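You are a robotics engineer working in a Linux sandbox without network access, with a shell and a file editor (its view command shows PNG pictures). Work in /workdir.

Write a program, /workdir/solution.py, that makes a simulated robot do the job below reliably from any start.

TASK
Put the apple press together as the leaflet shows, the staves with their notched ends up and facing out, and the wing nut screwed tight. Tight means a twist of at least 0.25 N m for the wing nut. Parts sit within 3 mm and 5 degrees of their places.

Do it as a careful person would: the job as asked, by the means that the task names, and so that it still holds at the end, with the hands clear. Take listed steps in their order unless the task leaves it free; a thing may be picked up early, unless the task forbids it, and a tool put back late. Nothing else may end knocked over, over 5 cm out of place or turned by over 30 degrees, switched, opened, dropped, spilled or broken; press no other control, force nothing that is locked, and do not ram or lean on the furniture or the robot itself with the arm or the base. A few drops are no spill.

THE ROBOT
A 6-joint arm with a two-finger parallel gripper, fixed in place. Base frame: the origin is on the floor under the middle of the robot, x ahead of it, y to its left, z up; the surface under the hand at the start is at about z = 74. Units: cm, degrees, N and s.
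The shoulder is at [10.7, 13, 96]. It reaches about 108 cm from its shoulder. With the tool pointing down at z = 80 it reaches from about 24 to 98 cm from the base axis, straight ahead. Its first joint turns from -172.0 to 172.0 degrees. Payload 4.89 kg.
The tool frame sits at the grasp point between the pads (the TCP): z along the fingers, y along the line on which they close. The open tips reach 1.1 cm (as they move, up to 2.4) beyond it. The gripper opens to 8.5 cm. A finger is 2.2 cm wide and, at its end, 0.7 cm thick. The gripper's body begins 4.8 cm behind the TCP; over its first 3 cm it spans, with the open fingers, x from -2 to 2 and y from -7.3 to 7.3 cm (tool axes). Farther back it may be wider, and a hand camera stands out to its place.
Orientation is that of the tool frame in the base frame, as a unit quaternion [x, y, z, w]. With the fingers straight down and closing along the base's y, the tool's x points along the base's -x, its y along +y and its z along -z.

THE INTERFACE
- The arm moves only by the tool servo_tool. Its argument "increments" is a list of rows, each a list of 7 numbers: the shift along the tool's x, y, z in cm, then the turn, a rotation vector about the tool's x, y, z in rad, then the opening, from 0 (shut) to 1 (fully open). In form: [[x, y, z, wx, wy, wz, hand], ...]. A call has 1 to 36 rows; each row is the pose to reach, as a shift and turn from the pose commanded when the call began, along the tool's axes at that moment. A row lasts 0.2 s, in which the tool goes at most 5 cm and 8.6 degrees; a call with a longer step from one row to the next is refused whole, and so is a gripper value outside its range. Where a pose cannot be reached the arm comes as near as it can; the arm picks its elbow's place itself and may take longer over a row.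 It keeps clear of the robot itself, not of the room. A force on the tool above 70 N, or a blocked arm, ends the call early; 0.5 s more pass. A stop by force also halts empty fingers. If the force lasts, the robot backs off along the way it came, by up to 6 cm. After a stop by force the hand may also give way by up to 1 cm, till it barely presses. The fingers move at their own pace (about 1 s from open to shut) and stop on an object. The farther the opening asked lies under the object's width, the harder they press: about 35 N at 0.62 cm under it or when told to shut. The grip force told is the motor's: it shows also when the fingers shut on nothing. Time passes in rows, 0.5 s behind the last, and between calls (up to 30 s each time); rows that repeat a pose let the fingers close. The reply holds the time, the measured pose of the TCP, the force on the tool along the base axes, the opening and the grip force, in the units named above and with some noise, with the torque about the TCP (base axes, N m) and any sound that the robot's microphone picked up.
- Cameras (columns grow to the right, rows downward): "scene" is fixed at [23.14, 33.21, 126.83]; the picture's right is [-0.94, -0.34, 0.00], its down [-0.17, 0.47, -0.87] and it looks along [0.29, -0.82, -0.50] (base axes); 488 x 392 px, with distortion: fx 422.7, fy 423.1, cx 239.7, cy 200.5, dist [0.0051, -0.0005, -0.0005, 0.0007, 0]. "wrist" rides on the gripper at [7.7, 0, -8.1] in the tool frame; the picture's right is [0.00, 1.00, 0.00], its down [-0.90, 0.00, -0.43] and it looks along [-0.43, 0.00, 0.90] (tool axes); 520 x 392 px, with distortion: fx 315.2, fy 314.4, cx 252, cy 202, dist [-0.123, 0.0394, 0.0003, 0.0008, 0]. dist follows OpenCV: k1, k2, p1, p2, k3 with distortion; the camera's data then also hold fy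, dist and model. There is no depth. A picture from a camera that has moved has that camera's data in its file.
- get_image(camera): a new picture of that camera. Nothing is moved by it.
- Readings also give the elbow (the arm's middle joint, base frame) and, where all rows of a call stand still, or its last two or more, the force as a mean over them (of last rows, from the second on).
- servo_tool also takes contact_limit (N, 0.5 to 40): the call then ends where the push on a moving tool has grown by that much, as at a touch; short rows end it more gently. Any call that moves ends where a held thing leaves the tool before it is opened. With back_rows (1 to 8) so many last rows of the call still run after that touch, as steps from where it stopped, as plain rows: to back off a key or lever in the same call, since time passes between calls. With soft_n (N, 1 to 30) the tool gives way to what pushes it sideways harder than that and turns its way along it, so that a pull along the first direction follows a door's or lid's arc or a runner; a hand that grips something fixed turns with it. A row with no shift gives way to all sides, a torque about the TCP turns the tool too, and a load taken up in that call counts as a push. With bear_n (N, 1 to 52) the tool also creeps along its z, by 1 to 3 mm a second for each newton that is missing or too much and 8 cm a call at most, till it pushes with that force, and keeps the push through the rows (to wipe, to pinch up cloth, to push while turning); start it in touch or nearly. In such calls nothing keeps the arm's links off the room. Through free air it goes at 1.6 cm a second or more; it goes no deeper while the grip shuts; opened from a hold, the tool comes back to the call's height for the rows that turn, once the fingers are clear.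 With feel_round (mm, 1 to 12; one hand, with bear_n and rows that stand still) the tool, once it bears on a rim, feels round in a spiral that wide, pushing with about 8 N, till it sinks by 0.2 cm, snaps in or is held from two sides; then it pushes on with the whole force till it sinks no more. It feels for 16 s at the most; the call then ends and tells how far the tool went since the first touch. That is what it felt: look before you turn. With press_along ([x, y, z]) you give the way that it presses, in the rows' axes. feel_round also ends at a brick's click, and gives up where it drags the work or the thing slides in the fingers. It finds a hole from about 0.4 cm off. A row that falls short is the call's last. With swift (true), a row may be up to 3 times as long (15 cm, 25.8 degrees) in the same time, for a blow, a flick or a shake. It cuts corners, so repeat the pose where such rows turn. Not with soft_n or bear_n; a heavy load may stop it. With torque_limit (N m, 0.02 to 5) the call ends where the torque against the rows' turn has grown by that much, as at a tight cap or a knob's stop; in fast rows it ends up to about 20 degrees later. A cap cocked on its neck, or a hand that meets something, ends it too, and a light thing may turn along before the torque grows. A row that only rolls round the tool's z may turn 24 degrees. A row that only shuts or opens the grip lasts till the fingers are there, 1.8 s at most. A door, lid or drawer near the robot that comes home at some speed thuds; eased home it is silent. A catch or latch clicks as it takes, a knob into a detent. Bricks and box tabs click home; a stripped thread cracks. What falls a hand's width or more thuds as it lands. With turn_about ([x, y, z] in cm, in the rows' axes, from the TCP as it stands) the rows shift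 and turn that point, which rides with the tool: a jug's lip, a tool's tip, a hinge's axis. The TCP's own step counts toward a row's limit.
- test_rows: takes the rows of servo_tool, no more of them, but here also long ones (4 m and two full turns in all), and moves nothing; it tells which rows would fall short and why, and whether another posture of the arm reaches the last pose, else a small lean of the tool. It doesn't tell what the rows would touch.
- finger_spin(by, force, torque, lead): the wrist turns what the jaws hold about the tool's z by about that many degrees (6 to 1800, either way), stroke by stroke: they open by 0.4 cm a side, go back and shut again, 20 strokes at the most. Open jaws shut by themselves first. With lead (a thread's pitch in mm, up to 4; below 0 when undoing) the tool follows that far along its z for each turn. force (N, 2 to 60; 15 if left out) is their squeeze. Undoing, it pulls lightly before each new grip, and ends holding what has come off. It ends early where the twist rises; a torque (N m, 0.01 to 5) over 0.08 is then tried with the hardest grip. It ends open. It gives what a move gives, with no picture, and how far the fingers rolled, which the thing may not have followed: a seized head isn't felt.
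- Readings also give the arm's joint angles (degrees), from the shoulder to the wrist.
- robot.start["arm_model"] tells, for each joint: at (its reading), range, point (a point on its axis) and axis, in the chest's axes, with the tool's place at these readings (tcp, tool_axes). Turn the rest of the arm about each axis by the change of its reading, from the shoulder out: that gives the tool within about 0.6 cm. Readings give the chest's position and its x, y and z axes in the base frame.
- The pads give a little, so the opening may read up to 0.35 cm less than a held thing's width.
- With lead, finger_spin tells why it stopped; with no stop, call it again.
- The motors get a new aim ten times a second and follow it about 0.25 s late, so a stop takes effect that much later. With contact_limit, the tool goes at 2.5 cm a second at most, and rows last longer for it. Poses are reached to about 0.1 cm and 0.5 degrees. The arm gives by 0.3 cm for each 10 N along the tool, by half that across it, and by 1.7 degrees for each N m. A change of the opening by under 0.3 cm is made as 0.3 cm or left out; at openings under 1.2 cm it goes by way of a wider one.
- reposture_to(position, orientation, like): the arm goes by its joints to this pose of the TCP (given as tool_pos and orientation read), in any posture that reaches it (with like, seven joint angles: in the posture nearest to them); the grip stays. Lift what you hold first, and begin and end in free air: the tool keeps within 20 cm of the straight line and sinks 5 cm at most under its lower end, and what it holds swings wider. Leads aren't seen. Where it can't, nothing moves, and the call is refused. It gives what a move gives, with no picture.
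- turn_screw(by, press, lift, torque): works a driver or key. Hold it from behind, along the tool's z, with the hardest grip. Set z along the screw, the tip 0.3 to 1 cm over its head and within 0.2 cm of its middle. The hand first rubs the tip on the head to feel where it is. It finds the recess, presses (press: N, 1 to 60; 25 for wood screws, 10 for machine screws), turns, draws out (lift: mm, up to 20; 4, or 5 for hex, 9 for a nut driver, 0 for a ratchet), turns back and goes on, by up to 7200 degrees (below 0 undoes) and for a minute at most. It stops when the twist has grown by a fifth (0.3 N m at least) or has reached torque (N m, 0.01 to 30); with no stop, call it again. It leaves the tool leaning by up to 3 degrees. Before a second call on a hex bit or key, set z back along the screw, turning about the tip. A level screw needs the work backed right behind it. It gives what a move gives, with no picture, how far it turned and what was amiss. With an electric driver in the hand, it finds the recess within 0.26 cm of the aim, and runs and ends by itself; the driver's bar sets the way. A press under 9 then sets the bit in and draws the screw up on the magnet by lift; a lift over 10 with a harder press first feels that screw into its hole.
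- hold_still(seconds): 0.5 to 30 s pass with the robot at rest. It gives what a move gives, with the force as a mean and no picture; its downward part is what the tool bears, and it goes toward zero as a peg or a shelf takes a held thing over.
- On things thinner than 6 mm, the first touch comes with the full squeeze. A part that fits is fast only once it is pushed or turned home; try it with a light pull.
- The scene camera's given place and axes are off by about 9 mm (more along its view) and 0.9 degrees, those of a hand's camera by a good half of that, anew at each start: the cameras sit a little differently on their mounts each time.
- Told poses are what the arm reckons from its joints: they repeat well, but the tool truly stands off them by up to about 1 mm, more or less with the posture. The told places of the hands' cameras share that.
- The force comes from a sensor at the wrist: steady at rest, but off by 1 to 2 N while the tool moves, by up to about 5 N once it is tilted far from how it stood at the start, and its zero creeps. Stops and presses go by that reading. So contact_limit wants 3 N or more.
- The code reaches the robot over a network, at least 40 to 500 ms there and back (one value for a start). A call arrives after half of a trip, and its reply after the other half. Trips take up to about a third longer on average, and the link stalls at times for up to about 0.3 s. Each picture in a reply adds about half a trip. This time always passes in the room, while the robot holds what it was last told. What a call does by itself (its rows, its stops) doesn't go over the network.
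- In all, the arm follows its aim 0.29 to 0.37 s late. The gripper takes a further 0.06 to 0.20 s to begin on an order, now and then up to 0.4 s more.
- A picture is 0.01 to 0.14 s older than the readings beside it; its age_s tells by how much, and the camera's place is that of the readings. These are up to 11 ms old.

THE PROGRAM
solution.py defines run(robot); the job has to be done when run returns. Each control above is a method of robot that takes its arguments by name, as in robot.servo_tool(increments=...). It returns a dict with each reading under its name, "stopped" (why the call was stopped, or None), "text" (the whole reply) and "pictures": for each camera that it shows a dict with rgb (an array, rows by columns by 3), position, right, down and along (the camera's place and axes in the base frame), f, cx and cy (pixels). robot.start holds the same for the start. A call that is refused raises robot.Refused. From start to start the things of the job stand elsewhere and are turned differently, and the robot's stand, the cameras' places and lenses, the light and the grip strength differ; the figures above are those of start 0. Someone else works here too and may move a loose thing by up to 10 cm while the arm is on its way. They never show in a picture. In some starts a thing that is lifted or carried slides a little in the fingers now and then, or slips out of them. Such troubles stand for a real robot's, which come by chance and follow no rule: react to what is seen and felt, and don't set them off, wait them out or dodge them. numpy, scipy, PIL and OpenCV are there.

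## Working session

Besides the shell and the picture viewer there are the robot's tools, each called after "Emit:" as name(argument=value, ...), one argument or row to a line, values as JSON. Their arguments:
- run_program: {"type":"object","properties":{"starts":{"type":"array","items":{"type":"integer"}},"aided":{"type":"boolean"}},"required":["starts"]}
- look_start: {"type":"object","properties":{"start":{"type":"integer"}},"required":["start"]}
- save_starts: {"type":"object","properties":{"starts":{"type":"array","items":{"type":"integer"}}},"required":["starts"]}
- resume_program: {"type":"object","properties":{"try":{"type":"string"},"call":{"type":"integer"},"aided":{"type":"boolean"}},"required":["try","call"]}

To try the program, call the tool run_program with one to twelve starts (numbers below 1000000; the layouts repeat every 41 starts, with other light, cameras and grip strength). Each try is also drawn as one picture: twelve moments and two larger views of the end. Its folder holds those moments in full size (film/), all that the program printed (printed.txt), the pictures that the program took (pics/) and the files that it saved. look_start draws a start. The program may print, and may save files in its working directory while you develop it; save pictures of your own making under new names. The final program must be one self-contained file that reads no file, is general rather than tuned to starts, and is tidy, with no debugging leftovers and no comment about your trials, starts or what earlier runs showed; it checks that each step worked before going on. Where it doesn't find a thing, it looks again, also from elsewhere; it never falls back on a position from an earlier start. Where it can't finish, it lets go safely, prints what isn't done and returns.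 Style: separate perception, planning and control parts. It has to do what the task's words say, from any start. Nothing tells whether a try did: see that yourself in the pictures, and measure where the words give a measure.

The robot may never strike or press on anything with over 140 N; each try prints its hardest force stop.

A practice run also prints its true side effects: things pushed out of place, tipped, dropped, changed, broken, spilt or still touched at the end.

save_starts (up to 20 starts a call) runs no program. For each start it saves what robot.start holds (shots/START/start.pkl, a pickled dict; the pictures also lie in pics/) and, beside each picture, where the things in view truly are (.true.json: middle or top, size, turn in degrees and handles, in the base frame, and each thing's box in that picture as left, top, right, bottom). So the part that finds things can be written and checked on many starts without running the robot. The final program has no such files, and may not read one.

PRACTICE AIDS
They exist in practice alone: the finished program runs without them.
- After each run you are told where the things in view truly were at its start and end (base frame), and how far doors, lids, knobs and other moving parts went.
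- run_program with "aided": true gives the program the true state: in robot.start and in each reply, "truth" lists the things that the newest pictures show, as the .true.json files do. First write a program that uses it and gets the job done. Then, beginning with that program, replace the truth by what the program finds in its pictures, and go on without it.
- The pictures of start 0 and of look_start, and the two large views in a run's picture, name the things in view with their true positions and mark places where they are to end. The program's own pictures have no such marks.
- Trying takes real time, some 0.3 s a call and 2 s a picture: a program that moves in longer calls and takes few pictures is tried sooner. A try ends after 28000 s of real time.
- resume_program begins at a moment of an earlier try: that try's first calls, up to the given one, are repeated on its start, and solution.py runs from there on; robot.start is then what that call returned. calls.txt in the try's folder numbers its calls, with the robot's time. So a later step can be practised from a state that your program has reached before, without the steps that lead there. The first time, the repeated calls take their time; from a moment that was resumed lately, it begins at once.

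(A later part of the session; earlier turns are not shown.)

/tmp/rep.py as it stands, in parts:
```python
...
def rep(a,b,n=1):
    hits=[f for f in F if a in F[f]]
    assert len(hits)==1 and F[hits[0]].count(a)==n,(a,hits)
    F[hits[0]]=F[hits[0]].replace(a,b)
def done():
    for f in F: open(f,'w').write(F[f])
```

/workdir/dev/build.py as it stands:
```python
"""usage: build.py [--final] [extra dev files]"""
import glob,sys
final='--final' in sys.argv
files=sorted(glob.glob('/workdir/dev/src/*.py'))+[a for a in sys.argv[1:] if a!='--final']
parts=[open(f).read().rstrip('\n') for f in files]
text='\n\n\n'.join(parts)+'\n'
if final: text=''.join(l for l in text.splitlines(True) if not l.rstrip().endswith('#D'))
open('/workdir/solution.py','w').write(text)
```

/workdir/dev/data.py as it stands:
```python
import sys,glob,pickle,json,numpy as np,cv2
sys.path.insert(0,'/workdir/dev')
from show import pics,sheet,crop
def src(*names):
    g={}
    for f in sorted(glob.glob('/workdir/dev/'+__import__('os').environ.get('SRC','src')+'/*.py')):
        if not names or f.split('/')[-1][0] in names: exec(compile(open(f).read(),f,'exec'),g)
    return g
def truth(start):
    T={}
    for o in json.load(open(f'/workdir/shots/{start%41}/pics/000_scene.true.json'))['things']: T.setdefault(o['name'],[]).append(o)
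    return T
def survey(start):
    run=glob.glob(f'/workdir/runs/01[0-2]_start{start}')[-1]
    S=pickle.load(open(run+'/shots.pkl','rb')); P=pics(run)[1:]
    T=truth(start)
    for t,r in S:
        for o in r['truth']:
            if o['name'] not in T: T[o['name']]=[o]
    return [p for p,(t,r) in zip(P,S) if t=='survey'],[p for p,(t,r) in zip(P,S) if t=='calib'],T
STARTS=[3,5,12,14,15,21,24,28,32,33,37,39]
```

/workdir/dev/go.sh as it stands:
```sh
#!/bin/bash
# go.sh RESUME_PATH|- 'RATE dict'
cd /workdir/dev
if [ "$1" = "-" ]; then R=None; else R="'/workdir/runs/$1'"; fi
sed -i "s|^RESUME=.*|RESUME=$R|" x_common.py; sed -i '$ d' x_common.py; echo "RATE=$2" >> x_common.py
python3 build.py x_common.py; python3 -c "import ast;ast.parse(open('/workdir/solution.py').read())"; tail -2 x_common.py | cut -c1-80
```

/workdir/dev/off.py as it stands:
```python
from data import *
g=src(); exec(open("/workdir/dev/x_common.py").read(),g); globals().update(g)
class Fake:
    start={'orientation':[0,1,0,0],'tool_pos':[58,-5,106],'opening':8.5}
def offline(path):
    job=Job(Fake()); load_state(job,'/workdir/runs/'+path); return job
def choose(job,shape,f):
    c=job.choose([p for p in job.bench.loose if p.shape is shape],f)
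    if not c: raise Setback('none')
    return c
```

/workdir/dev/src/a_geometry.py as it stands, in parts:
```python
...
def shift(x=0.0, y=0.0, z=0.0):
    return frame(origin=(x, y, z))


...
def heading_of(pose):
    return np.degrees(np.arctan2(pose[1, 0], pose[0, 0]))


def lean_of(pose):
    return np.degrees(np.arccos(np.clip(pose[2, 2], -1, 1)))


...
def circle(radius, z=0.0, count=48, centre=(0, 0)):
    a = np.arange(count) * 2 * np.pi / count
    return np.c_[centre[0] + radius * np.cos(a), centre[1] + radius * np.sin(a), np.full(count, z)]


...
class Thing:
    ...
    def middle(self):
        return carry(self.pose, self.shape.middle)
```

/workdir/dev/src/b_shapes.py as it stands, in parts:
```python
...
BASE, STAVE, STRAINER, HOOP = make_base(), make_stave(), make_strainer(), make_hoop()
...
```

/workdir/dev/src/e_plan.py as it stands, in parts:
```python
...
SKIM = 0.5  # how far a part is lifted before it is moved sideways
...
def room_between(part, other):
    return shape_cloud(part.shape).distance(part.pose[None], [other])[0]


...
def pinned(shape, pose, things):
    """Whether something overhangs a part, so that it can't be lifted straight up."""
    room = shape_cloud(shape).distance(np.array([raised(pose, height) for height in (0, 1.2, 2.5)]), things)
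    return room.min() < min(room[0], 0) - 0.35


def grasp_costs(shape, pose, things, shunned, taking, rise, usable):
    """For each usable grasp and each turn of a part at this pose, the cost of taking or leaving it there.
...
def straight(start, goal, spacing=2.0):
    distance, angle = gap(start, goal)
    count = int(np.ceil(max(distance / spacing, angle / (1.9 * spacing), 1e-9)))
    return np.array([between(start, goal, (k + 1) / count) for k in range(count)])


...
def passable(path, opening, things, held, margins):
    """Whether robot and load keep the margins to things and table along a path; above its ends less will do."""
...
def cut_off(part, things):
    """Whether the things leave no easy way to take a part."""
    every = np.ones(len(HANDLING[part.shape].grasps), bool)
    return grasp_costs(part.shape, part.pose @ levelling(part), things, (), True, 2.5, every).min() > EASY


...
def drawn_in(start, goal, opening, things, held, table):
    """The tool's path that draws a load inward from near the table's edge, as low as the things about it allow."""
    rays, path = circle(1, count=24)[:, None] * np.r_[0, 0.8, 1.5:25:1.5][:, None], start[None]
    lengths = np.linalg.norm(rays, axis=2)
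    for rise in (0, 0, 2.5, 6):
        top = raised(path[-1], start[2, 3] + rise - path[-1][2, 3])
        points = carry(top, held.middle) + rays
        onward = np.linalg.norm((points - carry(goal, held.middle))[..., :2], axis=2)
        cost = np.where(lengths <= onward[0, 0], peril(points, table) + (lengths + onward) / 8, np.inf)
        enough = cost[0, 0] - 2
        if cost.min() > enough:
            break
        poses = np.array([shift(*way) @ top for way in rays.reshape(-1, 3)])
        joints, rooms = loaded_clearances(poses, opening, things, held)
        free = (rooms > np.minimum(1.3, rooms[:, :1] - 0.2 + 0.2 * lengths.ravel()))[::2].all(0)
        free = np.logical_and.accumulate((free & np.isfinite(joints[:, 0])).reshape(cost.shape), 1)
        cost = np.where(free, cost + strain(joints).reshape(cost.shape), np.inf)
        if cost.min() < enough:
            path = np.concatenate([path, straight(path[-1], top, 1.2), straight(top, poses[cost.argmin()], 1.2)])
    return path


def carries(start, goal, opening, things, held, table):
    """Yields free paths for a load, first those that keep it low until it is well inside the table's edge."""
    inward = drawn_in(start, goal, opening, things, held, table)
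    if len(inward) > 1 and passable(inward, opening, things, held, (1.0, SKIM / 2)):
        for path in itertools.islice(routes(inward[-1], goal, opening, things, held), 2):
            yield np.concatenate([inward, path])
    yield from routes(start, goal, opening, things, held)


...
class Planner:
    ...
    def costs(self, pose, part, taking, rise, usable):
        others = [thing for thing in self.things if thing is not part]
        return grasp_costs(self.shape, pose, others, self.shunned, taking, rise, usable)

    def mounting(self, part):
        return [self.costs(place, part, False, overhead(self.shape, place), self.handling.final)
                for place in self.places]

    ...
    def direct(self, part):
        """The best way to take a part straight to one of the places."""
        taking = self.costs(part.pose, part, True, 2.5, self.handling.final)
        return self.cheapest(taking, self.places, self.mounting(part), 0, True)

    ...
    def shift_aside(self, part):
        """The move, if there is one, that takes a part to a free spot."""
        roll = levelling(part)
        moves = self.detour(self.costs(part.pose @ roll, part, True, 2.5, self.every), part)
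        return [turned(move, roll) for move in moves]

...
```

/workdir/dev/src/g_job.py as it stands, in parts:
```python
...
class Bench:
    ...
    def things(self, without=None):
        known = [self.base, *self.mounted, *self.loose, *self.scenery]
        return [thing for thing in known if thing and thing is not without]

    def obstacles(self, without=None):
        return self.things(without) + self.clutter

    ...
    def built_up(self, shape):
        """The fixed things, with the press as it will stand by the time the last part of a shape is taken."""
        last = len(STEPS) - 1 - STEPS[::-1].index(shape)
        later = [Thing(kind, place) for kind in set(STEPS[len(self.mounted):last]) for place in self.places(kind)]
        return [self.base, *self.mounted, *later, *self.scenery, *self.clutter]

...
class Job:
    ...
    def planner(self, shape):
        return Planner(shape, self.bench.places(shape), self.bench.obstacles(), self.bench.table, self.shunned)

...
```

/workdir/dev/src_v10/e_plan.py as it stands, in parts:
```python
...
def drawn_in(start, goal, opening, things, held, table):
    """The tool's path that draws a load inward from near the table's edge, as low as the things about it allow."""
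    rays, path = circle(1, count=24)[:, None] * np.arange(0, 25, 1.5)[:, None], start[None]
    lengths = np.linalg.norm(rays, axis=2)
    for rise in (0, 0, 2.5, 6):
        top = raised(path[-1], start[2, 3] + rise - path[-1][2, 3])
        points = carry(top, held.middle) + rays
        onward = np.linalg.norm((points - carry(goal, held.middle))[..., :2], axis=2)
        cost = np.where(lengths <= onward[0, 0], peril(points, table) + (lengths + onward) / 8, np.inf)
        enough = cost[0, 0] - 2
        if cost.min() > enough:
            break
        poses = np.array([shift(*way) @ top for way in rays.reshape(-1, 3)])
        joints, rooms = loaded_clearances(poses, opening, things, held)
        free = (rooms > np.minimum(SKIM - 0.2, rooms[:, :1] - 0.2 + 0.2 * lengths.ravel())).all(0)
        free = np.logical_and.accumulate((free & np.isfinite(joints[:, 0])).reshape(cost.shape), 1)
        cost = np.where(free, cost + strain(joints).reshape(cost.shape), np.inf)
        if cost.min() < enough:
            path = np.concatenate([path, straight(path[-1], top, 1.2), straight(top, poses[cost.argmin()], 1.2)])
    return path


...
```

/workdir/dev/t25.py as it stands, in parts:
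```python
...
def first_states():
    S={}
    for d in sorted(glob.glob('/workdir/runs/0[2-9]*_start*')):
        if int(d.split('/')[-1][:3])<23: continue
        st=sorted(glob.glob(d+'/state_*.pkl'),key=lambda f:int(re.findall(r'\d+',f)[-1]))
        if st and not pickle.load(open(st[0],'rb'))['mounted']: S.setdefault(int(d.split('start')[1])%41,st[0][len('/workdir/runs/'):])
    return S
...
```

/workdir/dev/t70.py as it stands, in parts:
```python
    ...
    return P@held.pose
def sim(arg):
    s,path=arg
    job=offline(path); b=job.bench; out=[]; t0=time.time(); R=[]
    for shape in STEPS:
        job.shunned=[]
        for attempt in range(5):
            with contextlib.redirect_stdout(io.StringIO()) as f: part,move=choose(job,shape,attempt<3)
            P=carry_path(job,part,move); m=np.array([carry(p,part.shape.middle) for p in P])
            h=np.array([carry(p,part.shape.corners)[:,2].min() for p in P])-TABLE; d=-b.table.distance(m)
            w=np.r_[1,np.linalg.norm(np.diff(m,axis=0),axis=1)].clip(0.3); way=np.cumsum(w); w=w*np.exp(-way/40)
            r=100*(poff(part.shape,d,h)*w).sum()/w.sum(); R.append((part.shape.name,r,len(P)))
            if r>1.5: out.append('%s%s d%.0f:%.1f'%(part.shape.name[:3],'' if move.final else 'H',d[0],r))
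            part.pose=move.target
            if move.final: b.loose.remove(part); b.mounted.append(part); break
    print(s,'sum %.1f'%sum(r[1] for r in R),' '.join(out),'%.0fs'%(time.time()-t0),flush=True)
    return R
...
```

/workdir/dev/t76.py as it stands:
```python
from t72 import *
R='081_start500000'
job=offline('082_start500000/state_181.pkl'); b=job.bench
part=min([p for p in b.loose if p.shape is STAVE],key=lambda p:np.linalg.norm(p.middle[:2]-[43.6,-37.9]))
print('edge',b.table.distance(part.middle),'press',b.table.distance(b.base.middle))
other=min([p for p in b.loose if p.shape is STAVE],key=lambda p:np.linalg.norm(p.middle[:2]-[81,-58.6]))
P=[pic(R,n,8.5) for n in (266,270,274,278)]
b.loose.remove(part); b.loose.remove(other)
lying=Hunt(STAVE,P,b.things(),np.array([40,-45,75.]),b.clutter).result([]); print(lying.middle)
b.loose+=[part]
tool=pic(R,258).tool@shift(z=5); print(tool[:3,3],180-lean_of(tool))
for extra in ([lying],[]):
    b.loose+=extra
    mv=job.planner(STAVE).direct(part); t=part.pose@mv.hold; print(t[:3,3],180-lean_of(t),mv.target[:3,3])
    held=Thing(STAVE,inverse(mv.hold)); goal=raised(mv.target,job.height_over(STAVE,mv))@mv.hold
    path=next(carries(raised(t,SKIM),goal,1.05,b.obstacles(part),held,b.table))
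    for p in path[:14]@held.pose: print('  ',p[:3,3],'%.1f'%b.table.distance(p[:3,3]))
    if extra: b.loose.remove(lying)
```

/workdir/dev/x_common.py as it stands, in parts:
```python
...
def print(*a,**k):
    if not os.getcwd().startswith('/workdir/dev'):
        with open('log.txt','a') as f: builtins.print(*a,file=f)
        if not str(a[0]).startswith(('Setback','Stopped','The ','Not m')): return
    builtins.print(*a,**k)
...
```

```bash
cd /workdir/dev; python3 - <<'E'
import glob
for d in sorted(glob.glob('/workdir/runs/*_start*')):
    if int(d.split('start')[1])%41==36: print(d, len(glob.glob(d+'/state_*')))
E
cat > t81.py <<'E'
exec(open('t70.py').read().split("def sim(arg)")[0])
p=first_states()[36]; print(p); job=offline(p); b=job.bench
h=[p for p in b.loose if p.shape is HOOP][0]; print(h.middle,heading_of(h.pose),lean_of(h.pose),b.base.middle,heading_of(b.base.pose))
print([(o.shape.name,round(room_between(h,o),2)) for o in b.obstacles(h) if room_between(h,o)<4])
pl=job.planner(HOOP)
print(pl.costs(h.pose,h,True,2.5,pl.every).round(1).T); print(np.round(pl.mounting(h)[0],1).T)
print('pinned',pinned(HOOP,h.pose,b.obstacles(h)))
for sh in (HOOP,): print(cut_off(h,b.built_up(HOOP)), [ (m.cost,m.target[:3,3]) for m in pl.shift_aside(h)])
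E
python3 t81.py
```

```text
/workdir/runs/032_start36 10
/workdir/runs/033_start36 14
/workdir/runs/058_start20536 0
/workdir/runs/066_start36 9
032_start36/state_37.pkl
[ -1.53 -86.58  74.86] 98.86797194775228 0.001892944023748289 [ 38.75 -60.4   83.96] -47.09952404039219
[]
[[inf inf inf inf inf inf inf inf inf inf inf inf inf inf inf inf inf inf inf inf]
 [inf inf inf inf inf inf inf inf inf inf inf inf inf inf inf inf inf inf inf inf]]
[[0.1 0.1 0.  0.  0.1 0.1 inf inf 0.9 0.9 inf inf inf inf inf inf inf inf inf inf]
 [0.1 0.1 0.  0.  0.1 0.1 inf inf 0.7 0.7 inf inf inf inf inf inf inf inf inf inf]]
pinned False
True []
```

```bash
cd /workdir/dev; python3 - <<'E'
from off import *
print([(o['name'],o.get('middle'),o.get('turn')) for o in truth(36)['hoop']] if 'hoop' in truth(36) else list(truth(36)))
import re
for r in ('033_start36','066_start36'):
    st=sorted(glob.glob('/workdir/runs/'+r+'/state_*.pkl'),key=lambda f:int(re.findall(r'\d+',f)[-1]))[0]
    job=offline(st[len('/workdir/runs/'):]); b=job.bench
    for h in [p for p in b.loose if p.shape is HOOP]:
        pl=job.planner(HOOP); print(r,h.middle,heading_of(h.pose),pl.direct(h).cost)
E
cat ../runs/058_start20536/printed.txt; grep -n -i "hoop" ../runs/032_start36/log.txt | head -20
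```

```text
['press base', 'oak stave', 'steel strainer', 'iron hoop', 'beech follower', 'pressing block', 'brass collar', 'wing nut', 'stave holder']
033_start36 [ -1.54 -86.58  74.86] 98.90836025947664 0.5350153741358918
066_start36 [ -1.5  -86.57  74.86] 98.8429401874432 0.5308102209538303
The press is put together; its wing nut is tight at 0.47 N m.
```

```bash
cd /workdir/dev; python3 - <<'E'
from off import *
for p in ('032_start36/state_37.pkl',):
    job=offline(p); b=job.bench
    h=[p for p in b.loose if p.shape is HOOP][0]; print(h.pose)
    for name,th in (('all',b.obstacles(h)),('things',b.things(h)),('none',[])):
        print(name,grasp_costs(HOOP,h.pose,th,(),True,2.5,np.ones(20,bool)).min())
    print([(t.shape.name,t.middle.round(1)) for t in b.things(h)])
E
sed -n 278,292p src/e_plan.py
```

```text
[[ -0.15  -0.99   0.    -1.53]
 [  0.99  -0.15   0.   -86.58]
 [ -0.     0.     1.    74.  ]
 [  0.     0.     0.     1.  ]]
all inf
things 0.45313317261336644
none 0.45313317261336644
[('base', array([ 38.7, -60.4,  84. ])), ('follower', array([ 18.9, -95. ,  78.5])), ('block', array([ 50.3, -33.9,  75.2])), ('strainer', array([ 30.3, -80.5,  75.1])), ('collar', array([ 51.5, -21.7,  74.6])), ('wing nut', array([ 71.8, -28.5,  75.2])), ('stave', array([ 69.7, -54.8,  79.5])), ('stave', array([ 62. , -60.9,  79.5])), ('stave', array([ 34.8, -42.9,  79.5])), ('stave', array([ 72.3, -37.1,  79.5])), ('stave', array([ 25. , -53.3,  79.5])), ('stave', array([ 42. , -41.3,  79.5])), ('stave', array([ 75.1, -43.1,  79.5])), ('stave', array([ 20.8, -48.6,  79.5])), ('leaflet', array([ 49.4, -91.8,  87.7])), ('stave holder', array([ 55.2, -45.1,  75.2]))]
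        live, worst = np.arange(len(tools)), np.zeros(len(tools))
        for up, back, jaws, own in stages:
            joints, room, under = clearances(up @ tools[live] @ back, jaws, things, own)
            if own and not back[2, 3]:
                first = np.full((len(tools), 6), np.nan)
                first[live] = joints
            cost = 2 * strain(joints) + 4 * np.clip(1 - room / 2, 0, 1) ** 2 + 6 * (room < 0.25)
            worst[live] = np.maximum(worst[live], cost)
            live = live[(room > 0.25 * (berth > 1)) & (under > 0.08) & (np.abs(joints - first[live]).max(1) < 90)]
        found = np.full(len(tools), np.inf)
        found[live] = worst[live]
        failures = sum((np.linalg.norm((tools - other)[:, :3, 3], axis=1) < 2.5)
                       & ((tools * other)[:, :3, :3].sum((1, 2)) > 2.85) for other in shunned)
        costs[chosen] = np.where(taking & (failures > 1), np.inf, found + 4 * failures).reshape(len(chosen), -1)
    return costs + np.array([grasp.cost / 2 for grasp in handling.grasps])[:, None]
```

```bash
cd /workdir/dev; python3 - <<'E'
exec(open('/tmp/rep.py').read())
rep("circle(1, count=24)[:, None] * np.r_[0, 0.8, 1.5:25:1.5][:, None], start[None]","circle(1, count=24)[:, None] * np.arange(0, 25, 1.5)[:, None], start[None]")
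rep("""        if cost.min() < enough:
            path = np.concatenate([path, straight(path[-1], top, 1.2), straight(top, poses[cost.argmin()], 1.2)])
    return path
""","""        ends = [shift(*rays[k, cost[k].argmin()]) @ top for k in np.argsort(cost.min(1)) if cost[k].min() < enough]
        longer = (np.concatenate([path, straight(path[-1], top, 1.2), straight(top, end, 1.2)]) for end in ends)
        path = next((way for way in longer if passable(way, opening, things, held, (1.0, SKIM / 2))), path)
    return path
""")
rep("    if len(inward) > 1 and passable(inward, opening, things, held, (1.0, SKIM / 2)):\n","    if len(inward) > 1:\n")
done()
E
python3 t76.py | grep -v hunt | head -20; sed -i "s/if int(d.split('\/')\[-1\]\[:3\])<23: continue/if int(d.split('\/')[-1][:3])<23 or d.endswith('032_start36'): continue/" t25.py; cat src/f_arm.py
```

```text
edge -7.846060010429198 press -24.104064204755097
[ 40.83 -45.12  75.18]
[ 43.44 -37.79  84.65] 32.16465378261594
[ 43.28 -37.36  85.53] 31.999077801780516 [ 52.43 -59.71  77.  ]
   [ 43.57 -37.96  74.5 ] -7.8
   [ 43.57 -37.96  74.5 ] -7.8
   [ 44.69 -37.66  74.5 ] -8.4
   [ 45.8  -37.36  74.5 ] -9.0
   [ 46.92 -37.06  74.5 ] -9.5
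   [ 48.03 -36.76  74.5 ] -10.1
   [ 49.14 -36.46  74.5 ] -10.6
   [ 50.26 -36.17  74.5 ] -11.2
   [ 51.37 -35.87  74.5 ] -11.7
   [ 52.49 -35.57  74.5 ] -12.3
   [ 53.6  -35.27  74.5 ] -12.8
   [ 54.72 -34.97  74.5 ] -13.4
   [ 55.83 -34.67  74.5 ] -13.9
   [ 56.95 -34.37  74.5 ] -14.5
[ 43.28 -37.36  85.53] 31.999077801780516 [ 52.43 -59.71  77.  ]
   [ 43.57 -37.96  74.5 ] -7.8
# =============================================================================
# Control: moving the arm and working the gripper
# =============================================================================


class Setback(Exception):
    """A step did not come off and may be tried again; where is the point about which to look first."""

    def __init__(self, reason, where=None):
        super().__init__(reason)
        self.where = where


class Lost(Setback):
    """The part whose turn it is has not been seen anywhere."""


class Arm:
    """The robot's arm.

    All rows count from the pose last commanded, which is not told; aim is the estimate of it.
    After a touch it is known only roughly, and each move through free air then improves it.
    """

    def __init__(self, robot):
        self.robot, self.reading, self.eye = robot, robot.start, Eye()
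        self.aim, self.jaws, self.samples, self.load = self.pose, WIDEST, 1, None

    @property
    def pose(self):
        return frame(Rotation.from_quat(self.reading["orientation"]).as_matrix(), self.reading["tool_pos"])

    @property
    def opening(self):
        return self.reading["opening"]

    def rows(self, poses):
        """The poses as rows of the servo; turns run on smoothly past half a circle."""
        rows, last = [], np.zeros(3)
        for pose in poses:
            twist = to_twist(inverse(self.aim) @ pose)
            other_way = twist[3:] * (1 - 2 * np.pi / max(np.linalg.norm(twist[3:]), 1e-9))
            last = min(twist[3:], other_way, key=lambda turning: np.linalg.norm(turning - last))
            rows.append([*map(float, twist[:3]), *map(float, last), self.jaws / WIDEST])
        return rows

    def follow(self, poses, **options):
        """Goes through the poses; returns why it was stopped, if it was."""
        for first in range(0, len(poses), 20):
            batch = poses[first:first + 20]
            try:
                self.reading = self.robot.servo_tool(increments=self.rows(batch), **options)
            except self.robot.Refused as refusal:
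                raise Setback(f"a move was refused: {refusal}") from refusal
            stopped, self.aim = self.reading["stopped"], batch[-1]
            if stopped or "bear_n" in options or "soft_n" in options:
                self.aim, self.samples = self.pose, 0
            self.mind_load()
            if stopped:
                return stopped
        return None

    def mind_load(self):
        if self.load and self.opening < max(0.4 * self.load.width, self.jaws + 0.2):
            load, self.load = self.load, None
            raise Setback(f"the {load.shape.name} slipped out of the fingers", carry(self.pose, load.middle))

    def fly(self, poses):
        """Goes through the poses in free air."""
        stopped = self.follow(poses)
        if stopped or gap(self.pose, poses[-1])[0] > 1.5:
            self.aim, self.samples = self.pose, 0
            self.rest()
            raise Setback(stopped or "the arm fell short of its way", self.pose[:3, 3])
        self.samples = min(self.samples + 1, 6)
        self.aim = between(self.aim, self.pose, 1 / self.samples)

    def can_follow(self, poses):
        picked = np.unique(np.linspace(0, len(poses) - 1, 30).astype(int))
        try:
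            return "would fall short" not in self.robot.test_rows(increments=self.rows(poses[picked]))
        except self.robot.Refused:
            return False

    def glide(self, pose, spacing=2.0):
        self.fly(straight(self.aim, pose, spacing))

    def feel_toward(self, pose, spacing, limit, **options):
        """Moves toward a pose until the push has grown by the limit; returns whether it was stopped."""
        return bool(self.follow(straight(self.aim, pose, spacing), contact_limit=limit, **options))

    def drag(self, way):
        """Presses down on what lies just under the fingertips and draws it along; returns whether it was stopped."""
        self.feel_toward(raised(self.aim, -1.0), 0.2, 6)
        down = [float(share) for share in -self.aim[2, :3]]
        return bool(self.follow(straight(self.aim, shift(*way) @ self.aim, 0.5), bear_n=10, press_along=down))

    def line_up(self, pose, point):
        """Goes to a pose, with a point that rides on the tool exactly over its place."""
        self.glide(pose, 0.5)
        for _ in range(3):
            error = carry(self.pose, point) - carry(pose, point)
            if np.hypot(*error[:2]) < 0.04:
                break
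            self.aim = shift(*error) @ pose
            self.follow([pose])

    def roll(self, degrees, **options):
        """Turns about the tool's own axis."""
        angles = np.linspace(0, degrees, int(abs(degrees) / 20) + 2)[1:]
        return self.follow([self.aim @ turn("z", angle) for angle in angles], **options)

    def set_jaws(self, opening):
        self.jaws = float(np.clip(opening, 0, WIDEST))
        return self.follow([self.aim] * 2)

    def rest(self):
        self.reading = self.robot.hold_still(seconds=1.0)
        self.mind_load()

    def picture(self):
        Picture.time = self.reading["t"]  #D
        data = self.robot.get_image(camera="wrist")["pictures"]["wrist"]
        return Picture(data, self.eye, self.pose, self.opening, self.load)
```

```bash
cd /workdir/dev; ./go.sh - '{}'; grep -n "^RATE" ../solution.py
```

```text
    if rng.random()<RATE.get(a.load.shape.name,RATE['*']): FUSE[:]=int(rng.integ
RATE={}
2612:RATE={}
2619:RATE={}
```

Emit:
run_program(
  starts=[500000,67,3003,8008,30,33,500007,4],
  aided=true,
)

```text
start 500000: the program ran to its end; ended at 954 s after 500 calls; force stops 0; side effects: none; picture: runs/083_start500000/film.png
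truly, at the start (base frame, cm): press base middle [45.6, -58.5, 84.0], turned -138.0 degrees; oak stave middle [81.0, -58.6, 79.5], turned 58.0 degrees; oak stave middle [82.2, -44.5, 79.5], turned 160.0 degrees; oak stave middle [80.3, -31.8, 79.5], turned -28.0 degrees; oak stave middle [59.2, -41.8, 79.5], turned 121.0 degrees; oak stave middle [59.6, -65.2, 79.5], turned 142.0 degrees; oak stave middle [63.9, -62.6, 79.5], turned 174.0 degrees; oak stave middle [76.5, -53.6, 79.5], turned 103.0 degrees; oak stave middle [43.6, -37.9, 79.5], turned 101.0 degrees; steel strainer middle [38.3, -80.6, 75.2], turned 113.0 degrees; iron hoop middle [24.3, -68.9, 74.9], turned -129.0 degrees; beech follower middle [28.7, -99.3, 78.6], turned 119.0 degrees; pressing block middle [82.4, -24.5, 75.2], turned 113.0 degrees; brass collar middle [37.3, -43.0, 74.6], turned 8.0 degrees; wing nut middle [64.2, -34.1, 75.2], turned -32.0 degrees; stave holder middle [69.3, -45.2, 75.3], turned -135.0 degrees
truly, at the end (base frame, cm): press base middle [45.6, -58.5, 84.0], turned -138.0 degrees; oak stave middle [41.8, -63.4, 82.5], turned -48.0 degrees; oak stave middle [40.3, -59.0, 82.5], turned -93.0 degrees; oak stave middle [46.7, -53.3, 82.5], turned 177.0 degrees; oak stave middle [50.4, -63.9, 82.5], turned 42.0 degrees; oak stave middle [50.9, -55.3, 82.5], turned 132.0 degrees; oak stave middle [42.3, -54.8, 82.5], turned -138.0 degrees; oak stave middle [52.4, -59.7, 82.5], turned 87.0 degrees; oak stave middle [46.0, -65.4, 82.5], turned -3.0 degrees; iron hoop middle [46.3, -59.4, 86.5], turned 41.0 degrees; beech follower middle [46.4, -59.5, 84.0], turned 135.0 degrees; pressing block middle [46.3, -59.4, 89.8], turned -138.0 degrees; brass collar middle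 [46.3, -59.4, 91.6], turned 113.0 degrees; wing nut middle [46.4, -59.3, 93.9], turned 170.0 degrees
Setback: the wing nut slipped out of the fingers
The press is put together; its wing nut is tight at 0.46 N m.

start 67: the program ran to its end; ended at 802 s after 486 calls; force stops 0; side effects: none; picture: runs/083_start67/film.png
truly, at the start (base frame, cm): press base middle [65.3, -40.0, 84.0], turned -90.0 degrees; oak stave middle [61.8, -7.4, 79.5], turned 66.0 degrees; oak stave middle [53.5, -20.9, 79.5], turned -143.0 degrees; oak stave middle [56.7, -0.8, 79.5], turned 55.0 degrees; oak stave middle [49.8, -43.0, 79.5], turned -112.0 degrees; oak stave middle [46.3, -20.1, 79.5], turned 40.0 degrees; oak stave middle [78.2, 3.2, 79.5], turned 0.0 degrees; oak stave middle [81.7, -32.8, 79.5], turned -169.0 degrees; oak stave middle [83.2, -7.5, 79.5], turned -15.0 degrees; steel strainer middle [70.7, -57.9, 75.2], turned -175.0 degrees; iron hoop middle [52.5, -68.6, 74.9], turned 133.0 degrees; beech follower middle [90.0, -67.0, 78.6], turned 61.0 degrees; pressing block middle [60.0, -19.2, 75.2], turned -102.0 degrees; brass collar middle [47.3, -28.4, 74.6], turned 51.0 degrees; wing nut middle [50.0, -3.1, 75.2], turned -64.0 degrees; stave holder middle [71.0, -13.0, 75.3], turned -90.0 degrees
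truly, at the end (base frame, cm): press base middle [65.3, -40.0, 84.0], turned -90.0 degrees; oak stave middle [70.8, -35.7, 82.5], turned 135.0 degrees; oak stave middle [66.5, -46.1, 82.5], turned 0.0 degrees; oak stave middle [70.8, -44.3, 82.5], turned 45.0 degrees; oak stave middle [62.2, -35.7, 82.5], turned -135.0 degrees; oak stave middle [60.4, -40.0, 82.5], turned -90.0 degrees; oak stave middle [72.6, -40.0, 82.5], turned 90.0 degrees; oak stave middle [66.5, -33.9, 82.5], turned 180.0 degrees; oak stave middle [62.2, -44.3, 82.5], turned -45.0 degrees; steel strainer middle [66.6, -40.0, 78.2], turned 165.0 degrees; iron hoop middle [66.4, -40.0, 86.5], turned -90.0 degrees; beech follower middle [92.6, -73.1, 78.6], turned 61.0 degrees; pressing block middle [60.0, -19.2, 75.2], turned -102.0 degrees; brass collar middle [47.3, -28.4, 74.6], turned 51.0 degrees; wing nut middle [50.0, -3.1, 75.2], turned -64.0 degrees
Setback: the follower is not where it was
Setback: found no way to move the follower
Setback: found no way to move the follower
Setback: found no way to move the follower
Setback: found no way to move the follower
Setback: found no way to move the follower
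Setback: found no way to move the follower
Setback: found no way to move the follower
Setback: found no way to move the follower
Setback: found no way to move the follower
Setback: found no way to move the follower
Setback: found no way to move the follower
Setback: found no way to move the follower
Setback: found no way to move the follower
Setback: found no way to move the follower
Setback: found no way to move the follower
Setback: found no way to move the follower
Setback: found no way to move the follower
Setback: found no way to move the follower
Setback: found no way to move the follower
Stopped: the follower could not be mounted
Traceback (most recent call last):
  File "solution.py", line 2505, in run
    stage()
    ~~~~~^^
  File "solution.py", line 2479, in assemble
    raise Setback(f"the {shape.name} could not be mounted")
<run_path>.Setback: the follower could not be mounted
Not mounted: follower, block, collar, wing nut.

start 3003: the program ran to its end; ended at 990 s after 511 calls; force stops 1, the hardest at 70 N; side effects: none; picture: runs/083_start3003/film.png
truly, at the start (base frame, cm): press base middle [22.6, -79.9, 84.0], turned -89.0 degrees; oak stave middle [55.6, -55.1, 79.5], turned 87.0 degrees; oak stave middle [64.1, -79.8, 79.5], turned -80.0 degrees; oak stave middle [43.9, -53.7, 79.5], turned -40.0 degrees; oak stave middle [56.3, -68.1, 79.5], turned -23.0 degrees; oak stave middle [35.6, -74.1, 79.5], turned -88.0 degrees; oak stave middle [49.9, -53.9, 79.5], turned 83.0 degrees; oak stave middle [57.2, -86.7, 79.5], turned -65.0 degrees; oak stave middle [44.6, -84.6, 79.5], turned 101.0 degrees; steel strainer middle [3.7, -81.1, 75.2], turned -83.0 degrees; iron hoop middle [-4.6, -58.0, 74.9], turned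 -93.0 degrees; beech follower middle [-12.1, -90.5, 78.6], turned 51.0 degrees; pressing block middle [33.4, -56.5, 75.2], turned -20.0 degrees; brass collar middle [45.4, -60.8, 74.6], turned -20.0 degrees; wing nut middle [63.0, -61.2, 75.2], turned -58.0 degrees
truly, at the end (base frame, cm): press base middle [22.6, -79.9, 84.0], turned -89.0 degrees; oak stave middle [28.1, -84.1, 82.5], turned 46.0 degrees; oak stave middle [23.8, -85.9, 82.5], turned 0.0 degrees; oak stave middle [23.7, -73.8, 82.5], turned -180.0 degrees; oak stave middle [17.7, -79.9, 82.5], turned -89.0 degrees; oak stave middle [19.5, -84.2, 82.5], turned -45.0 degrees; oak stave middle [29.8, -79.8, 82.5], turned 91.0 degrees; oak stave middle [19.4, -75.6, 82.5], turned -134.0 degrees; oak stave middle [28.0, -75.5, 82.5], turned 136.0 degrees; iron hoop middle [23.7, -79.9, 86.5], turned 91.0 degrees; beech follower middle [23.8, -79.9, 84.0], turned 31.0 degrees; pressing block middle [23.7, -79.9, 89.8], turned 91.0 degrees; brass collar middle [23.7, -79.9, 91.6], turned 131.0 degrees; wing nut middle [23.7, -79.9, 93.9], turned 146.0 degrees; leaflet middle [20.8, -104.7, 87.3], turned 169.0 degrees
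Setback: the strainer is not where it was
Setback: the stave slipped out of the fingers
The press is put together; its wing nut is tight at 0.47 N m.

start 8008: the program ran to its end; ended at 2400 s after 1038 calls; force stops 0; side effects: none; picture: runs/083_start8008/film.png
truly, at the start (base frame, cm): press base middle [44.7, -62.6, 84.0], turned -53.0 degrees; oak stave middle [74.0, -26.0, 79.5], turned -108.0 degrees; oak stave middle [50.7, -36.7, 79.5], turned -162.0 degrees; oak stave middle [82.0, -44.0, 79.5], turned -110.0 degrees; oak stave middle [26.4, -58.0, 79.5], turned 20.0 degrees; oak stave middle [61.6, -30.4, 79.5], turned 163.0 degrees; oak stave middle [48.8, -44.3, 79.5], turned -145.0 degrees; oak stave middle [78.1, -52.9, 79.5], turned 50.0 degrees; oak stave middle [53.2, -27.1, 79.5], turned 130.0 degrees; steel strainer middle [36.8, -83.6, 75.2], turned 8.0 degrees; iron hoop middle [14.6, -70.7, 74.9], turned 125.0 degrees; beech follower middle [23.1, -90.9, 78.6], turned 67.0 degrees; pressing block middle [39.3, -44.6, 75.2], turned -138.0 degrees; brass collar middle [38.6, -35.3, 74.6], turned 108.0 degrees; wing nut middle [62.7, -20.7, 75.2], turned 28.0 degrees; stave holder middle [62.2, -45.2, 75.3], turned -135.0 degrees
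truly, at the end (base frame, cm): press base middle [44.7, -62.6, 84.0], turned -53.0 degrees; oak stave middle [41.9, -57.0, 82.5], turned -142.0 degrees; oak stave middle [55.8, -38.6, 74.7], turned -34.0 degrees; oak stave middle [40.8, -65.6, 82.5], turned -53.0 degrees; oak stave middle [50.5, -58.2, 82.5], turned 128.0 degrees; oak stave middle [49.3, -66.7, 82.5], turned 37.0 degrees; oak stave middle [55.3, -45.9, 75.0], turned -39.0 degrees; oak stave middle [39.6, -61.1, 82.5], turned -98.0 degrees; oak stave middle [46.4, -55.8, 82.5], turned 173.0 degrees; steel strainer middle [45.6, -61.8, 78.2], turned 68.0 degrees; iron hoop middle [14.6, -70.7, 74.9], turned 125.0 degrees; beech follower middle [23.1, -90.9, 78.6], turned 67.0 degrees; pressing block middle [39.3, -44.6, 75.2], turned -138.0 degrees; brass collar middle [38.6, -35.3, 74.6], turned 108.0 degrees; wing nut middle [62.7, -20.7, 75.2], turned 28.0 degrees
Setback: the stave slipped out of the fingers
Setback: the stave slipped out of the fingers
Setback: the stave is nowhere to be seen
Setback: the stave is nowhere to be seen
Setback: the stave is nowhere to be seen
Stopped: the stave could not be mounted
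Traceback (most recent call last):
  File "solution.py", line 2505, in run
    stage()
    ~~~~~^^
  File "solution.py", line 2479, in assemble
    raise Setback(f"the {shape.name} could not be mounted")
<run_path>.Setback: the stave could not be mounted
Not mounted: stave, stave, hoop, follower, block, collar, wing nut.

start 30: the program ran to its end; ended at 974 s after 484 calls; force stops 0; side effects: none; picture: runs/083_start30/film.png
truly, at the start (base frame, cm): press base middle [68.1, -8.7, 84.0], turned 44.0 degrees; oak stave middle [47.4, 39.7, 79.5], turned -162.0 degrees; oak stave middle [61.5, 49.4, 79.5], turned 24.0 degrees; oak stave middle [39.5, 35.6, 79.5], turned 170.0 degrees; oak stave middle [74.0, 21.7, 79.5], turned 65.0 degrees; oak stave middle [60.7, 42.1, 79.5], turned -68.0 degrees; oak stave middle [52.2, 37.0, 79.5], turned 49.0 degrees; oak stave middle [48.8, 8.4, 79.5], turned -105.0 degrees; oak stave middle [42.8, 26.6, 79.5], turned -24.0 degrees; steel strainer middle [86.1, 5.0, 75.2], turned -34.0 degrees; iron hoop middle [91.1, -28.8, 74.9], turned -52.0 degrees; beech follower middle [96.9, -9.3, 78.6], turned 96.0 degrees; pressing block middle [44.5, 19.1, 75.2], turned 39.0 degrees; brass collar middle [57.5, 9.3, 74.6], turned -70.0 degrees; wing nut middle [53.2, -0.2, 75.2], turned -40.0 degrees; stave holder middle [59.2, 27.8, 75.3], turned -44.0 degrees
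truly, at the end (base frame, cm): press base middle [68.1, -8.7, 84.0], turned 44.0 degrees; oak stave middle [67.4, -1.8, 82.5], turned 179.0 degrees; oak stave middle [61.2, -7.8, 82.5], turned -91.0 degrees; oak stave middle [62.9, -12.1, 82.5], turned -46.0 degrees; oak stave middle [71.5, -12.2, 82.5], turned 45.0 degrees; oak stave middle [71.6, -3.6, 82.5], turned 135.0 degrees; oak stave middle [73.4, -7.9, 82.5], turned 90.0 degrees; oak stave middle [67.2, -13.9, 82.5], turned -1.0 degrees; oak stave middle [63.0, -3.5, 82.5], turned -136.0 degrees; steel strainer middle [67.3, -7.9, 78.2], turned 0.0 degrees; iron hoop middle [67.3, -7.9, 86.5], turned 45.0 degrees; beech follower middle [67.2, -7.8, 84.0], turned 107.0 degrees; pressing block middle [67.3, -7.9, 89.8], turned 44.0 degrees; brass collar middle [67.3, -7.8, 91.6], turned -27.0 degrees; wing nut middle [67.3, -7.9, 93.9], turned -151.0 degrees
Setback: the strainer slipped out of the fingers
The press is put together; its wing nut is tight at 0.52 N m.

start 33: the program ran to its end; ended at 829 s after 456 calls; force stops 0; side effects: none; picture: runs/083_start33/film.png
truly, at the start (base frame, cm): press base middle [63.2, 9.9, 84.0], turned -111.0 degrees; oak stave middle [57.6, 29.0, 79.5], turned -85.0 degrees; oak stave middle [67.2, 52.1, 79.5], turned 12.0 degrees; oak stave middle [38.2, 56.3, 79.5], turned -68.0 degrees; oak stave middle [47.4, 39.3, 79.5], turned -103.0 degrees; oak stave middle [69.5, 27.9, 79.5], turned 61.0 degrees; oak stave middle [79.0, 42.9, 79.5], turned -89.0 degrees; oak stave middle [69.1, 38.1, 79.5], turned 43.0 degrees; oak stave middle [63.2, 65.7, 79.5], turned -56.0 degrees; steel strainer middle [99.6, 11.4, 75.2], turned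 26.0 degrees; iron hoop middle [90.3, -10.3, 74.9], turned 116.0 degrees; beech follower middle [81.8, 27.9, 78.6], turned 145.0 degrees; pressing block middle [35.9, 31.8, 75.2], turned 165.0 degrees; brass collar middle [27.8, 49.3, 74.6], turned 143.0 degrees; wing nut middle [36.3, 45.5, 75.2], turned 154.0 degrees; stave holder middle [55.8, 44.6, 75.3], turned -45.0 degrees
truly, at the end (base frame, cm): press base middle [63.3, 9.9, 84.0], turned -111.0 degrees; oak stave middle [62.1, 3.8, 82.5], turned -21.0 degrees; oak stave middle [58.7, 11.6, 82.5], turned -111.0 degrees; oak stave middle [70.0, 7.3, 82.5], turned 68.0 degrees; oak stave middle [66.8, 3.9, 82.5], turned 24.0 degrees; oak stave middle [69.9, 11.9, 82.5], turned 114.0 degrees; oak stave middle [61.9, 15.0, 82.5], turned -156.0 degrees; oak stave middle [58.8, 7.0, 82.5], turned -66.0 degrees; oak stave middle [66.5, 15.1, 82.5], turned 159.0 degrees; steel strainer middle [64.3, 9.5, 78.2], turned 129.0 degrees; iron hoop middle [64.3, 9.4, 86.5], turned -111.0 degrees; beech follower middle [64.3, 9.5, 84.0], turned 174.0 degrees; pressing block middle [64.3, 9.4, 89.8], turned 69.0 degrees; brass collar middle [64.3, 9.4, 91.6], turned -81.0 degrees; wing nut middle [64.3, 9.5, 93.9], turned -138.0 degrees
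The press is put together; its wing nut is tight at 0.48 N m.

start 500007: the program ran to its end; ended at 1268 s after 611 calls; force stops 0; side effects: none; picture: runs/083_start500007/film.png
truly, at the start (base frame, cm): press base middle [79.6, -18.5, 84.0], turned -19.0 degrees; oak stave middle [74.5, 18.0, 79.5], turned 132.0 degrees; oak stave middle [68.9, 0.6, 79.5], turned -45.0 degrees; oak stave middle [57.1, -12.9, 79.5], turned 0.0 degrees; oak stave middle [93.5, 11.1, 79.5], turned 18.0 degrees; oak stave middle [58.3, 18.3, 79.5], turned 118.0 degrees; oak stave middle [83.0, 20.9, 79.5], turned 15.0 degrees; oak stave middle [73.4, 5.9, 79.5], turned -146.0 degrees; oak stave middle [56.6, 8.6, 79.5], turned -9.0 degrees; steel strainer middle [59.8, -24.9, 75.2], turned -86.0 degrees; iron hoop middle [68.1, -55.6, 74.9], turned -33.0 degrees; beech follower middle [100.8, -50.8, 78.6], turned -148.0 degrees; pressing block middle [59.0, -5.9, 75.2], turned 9.0 degrees; brass collar middle [66.9, 8.3, 74.6], turned 5.0 degrees; wing nut middle [71.5, 28.8, 75.2], turned -52.0 degrees; stave holder middle [81.0, 7.0, 75.3], turned -90.0 degrees
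truly, at the end (base frame, cm): press base middle [79.6, -18.5, 84.0], turned -19.0 degrees; oak stave middle [82.0, -11.7, 82.5], turned 161.0 degrees; oak stave middle [82.7, -22.9, 82.5], turned 26.0 degrees; oak stave middle [77.4, -12.0, 82.5], turned -154.0 degrees; oak stave middle [85.8, -19.5, 82.5], turned 71.0 degrees; oak stave middle [74.3, -15.4, 82.5], turned -109.0 degrees; oak stave middle [78.0, -23.2, 82.5], turned -19.0 degrees; oak stave middle [74.5, -20.1, 82.5], turned -64.0 degrees; oak stave middle [85.5, -14.8, 82.5], turned 115.0 degrees; steel strainer middle [80.0, -17.4, 78.2], turned -154.0 degrees; iron hoop middle [80.0, -17.4, 86.5], turned -19.0 degrees; beech follower middle [79.9, -17.4, 84.0], turned 168.0 degrees; pressing block middle [80.0, -17.4, 89.8], turned 161.0 degrees; brass collar middle [80.0, -17.5, 91.6], turned -146.0 degrees; wing nut middle [80.0, -17.4, 93.9], turned -153.0 degrees
Setback: the stave slipped out of the fingers
Setback: the wing nut slipped out of the fingers
The press is put together; its wing nut is tight at 0.46 N m.

start 4: the program ran to its end; ended at 823 s after 481 calls; force stops 0; side effects: none; picture: runs/083_start4/film.png
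truly, at the start (base frame, cm): press base middle [40.9, 60.0, 84.0], turned -175.0 degrees; oak stave middle [15.0, 48.5, 79.5], turned 116.0 degrees; oak stave middle [12.7, 74.0, 79.5], turned 3.0 degrees; oak stave middle [21.3, 46.2, 79.5], turned 174.0 degrees; oak stave middle [57.4, 75.9, 79.5], turned 179.0 degrees; oak stave middle [1.8, 48.2, 79.5], turned -137.0 degrees; oak stave middle [26.9, 72.7, 79.5], turned -116.0 degrees; oak stave middle [7.3, 85.7, 79.5], turned 116.0 degrees; oak stave middle [42.6, 43.6, 79.5], turned 82.0 degrees; steel strainer middle [60.7, 57.1, 75.2], turned 2.0 degrees; iron hoop middle [80.2, 51.1, 74.9], turned -157.0 degrees; beech follower middle [75.5, 74.0, 78.6], turned -156.0 degrees; pressing block middle [22.6, 51.7, 75.2], turned -5.0 degrees; brass collar middle [6.3, 76.6, 74.6], turned -22.0 degrees; wing nut middle [7.4, 55.0, 75.2], turned 104.0 degrees; stave holder middle [13.0, 66.0, 75.3], turned 0.0 degrees
truly, at the end (base frame, cm): press base middle [40.9, 60.0, 84.0], turned -175.0 degrees; oak stave middle [44.8, 63.5, 82.5], turned 140.0 degrees; oak stave middle [40.4, 64.9, 82.5], turned -174.0 degrees; oak stave middle [37.1, 54.2, 82.5], turned -40.0 degrees; oak stave middle [47.0, 59.4, 82.5], turned 95.0 degrees; oak stave middle [41.5, 52.8, 82.5], turned 6.0 degrees; oak stave middle [35.0, 58.3, 82.5], turned -85.0 degrees; oak stave middle [45.6, 55.0, 82.5], turned 50.0 degrees; iron hoop middle [41.1, 58.9, 86.5], turned 5.0 degrees; beech follower middle [41.0, 58.8, 84.0], turned -157.0 degrees; pressing block middle [41.0, 58.8, 89.8], turned 5.0 degrees; brass collar middle [41.0, 58.9, 91.6], turned 21.0 degrees; wing nut middle [41.0, 58.9, 93.9], turned -80.0 degrees
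The press is put together; its wing nut is tight at 0.46 N m.
```

```bash
cd /workdir; python3 dev/rep2.py 083 2>&1 | cut -c1-200 | head -90
```

```text
== 083_start4 seat1:1.57 seat2:1.81 seat3:-0.00 <wing n H4.5/38>
 The press is put together; its wing nut is tight at 0.46 N m.
== 083_start30 [37@99] the strainer OUT {strain 1.22 z75.2 d0,0,1.0} 0.07 <strain 2.0/38> <wing n H6.5/45>
 The press is put together; its wing nut is tight at 0.52 N m.
== 083_start33 <wing n H3.7/45>
 The press is put together; its wing nut is tight at 0.48 N m.
== 083_start67
 [280@522] the follower is not where it was {follow 1.31 z78.5 d0,0,1.0} 0.26
 NOTE cut off follower
 [280@534] found no way to move the follower
 NOTE cut off follower..................
 Stopped: the follower could not be mounted
 Not mounted: follower, block, collar, wing nut.
== 083_start3003
 [34@41] the strainer is not where it was {strain 1.22 z75.2 d0,0,1.0} 0.15 <strain 2.0/38> <strain 3.0/50> <strain 3.6/38> <strain 4.0/38> <strain 4.1/50> <strain 5.6/38>
 NOTE nudge strainer [  9.96 -74.28  75.15] [-7.78 -7.78  0.  ] [ 0. -0. -1.] {strain 1.23 z75.2 d0,0,1.0} 0.12 <strain 2.0/38> [194@410] the stave OUT {stave 1.21 z79.5 d0,0,1.0} 0.12 <stave 1.7/24> 
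 The press is put together; its wing nut is tight at 0.47 N m.
== 083_start8008 [132@254] the stave OUT {stave 1.19 z75.9 d0,1.0,0} {stave 1.17 z75.9 d0,1.0,0} 0.14 <stave 0.5/40> [132@339] the stave OUT {stave 0.67 z79.4 d-0.5,0.4,0.8 FREE} {stave 0.67 z79.4 d-0
 [431@909] the stave is nowhere to be seen {stave 0.64 z79.2 d0.1,0,1.0 FREE} {stave 0.64 z79.2 d0.1,0,1.0 FREE} {stave 0.61 z78.6 d0.6,0,0.8 FREE} {stave 0.61 z78.6 d0.6,0,0.8 FREE} {stave 0.55 z88.0
 [431@909] the stave is nowhere to be seen {stave 0.59 z79.3 d0,-0.2,1.0 FREE} {stave 0.59 z79.3 d0,-0.2,1.0 FREE} {stave 0.63 z79.2 d0.1,0,1.0 FREE} {stave 0.63 z79.2 d0.1,0,1.0 FREE} {stave 0.49 z78
 [431@1690] the stave is nowhere to be seen
 Stopped: the stave could not be mounted
 Not mounted: stave, stave, hoop, follower, block, collar, wing nut.
== 083_start500000 <stave H5.5/12> <wing n H3.8/38> [351@712] the wing nut OUT {wing 1.27 z75.7 d0,0,1.0} {wing 1.27 z75.7 d0,0,1.0} 0.06 <wing n 0.0/0>
 The press is put together; its wing nut is tight at 0.46 N m.
== 083_start500007 <stave H4.8/16> [225@500] the stave OUT {stave 1.23 z74.7 d-1.0,0,0} {stave 1.21 z74.7 d-1.0,0,0} 0.05 <stave H12.5/0> <stave 1.7/24> <wing n H3.0/45> [415@852] the wing nut OUT {wi
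 The press is put together; its wing nut is tight at 0.46 N m.
```

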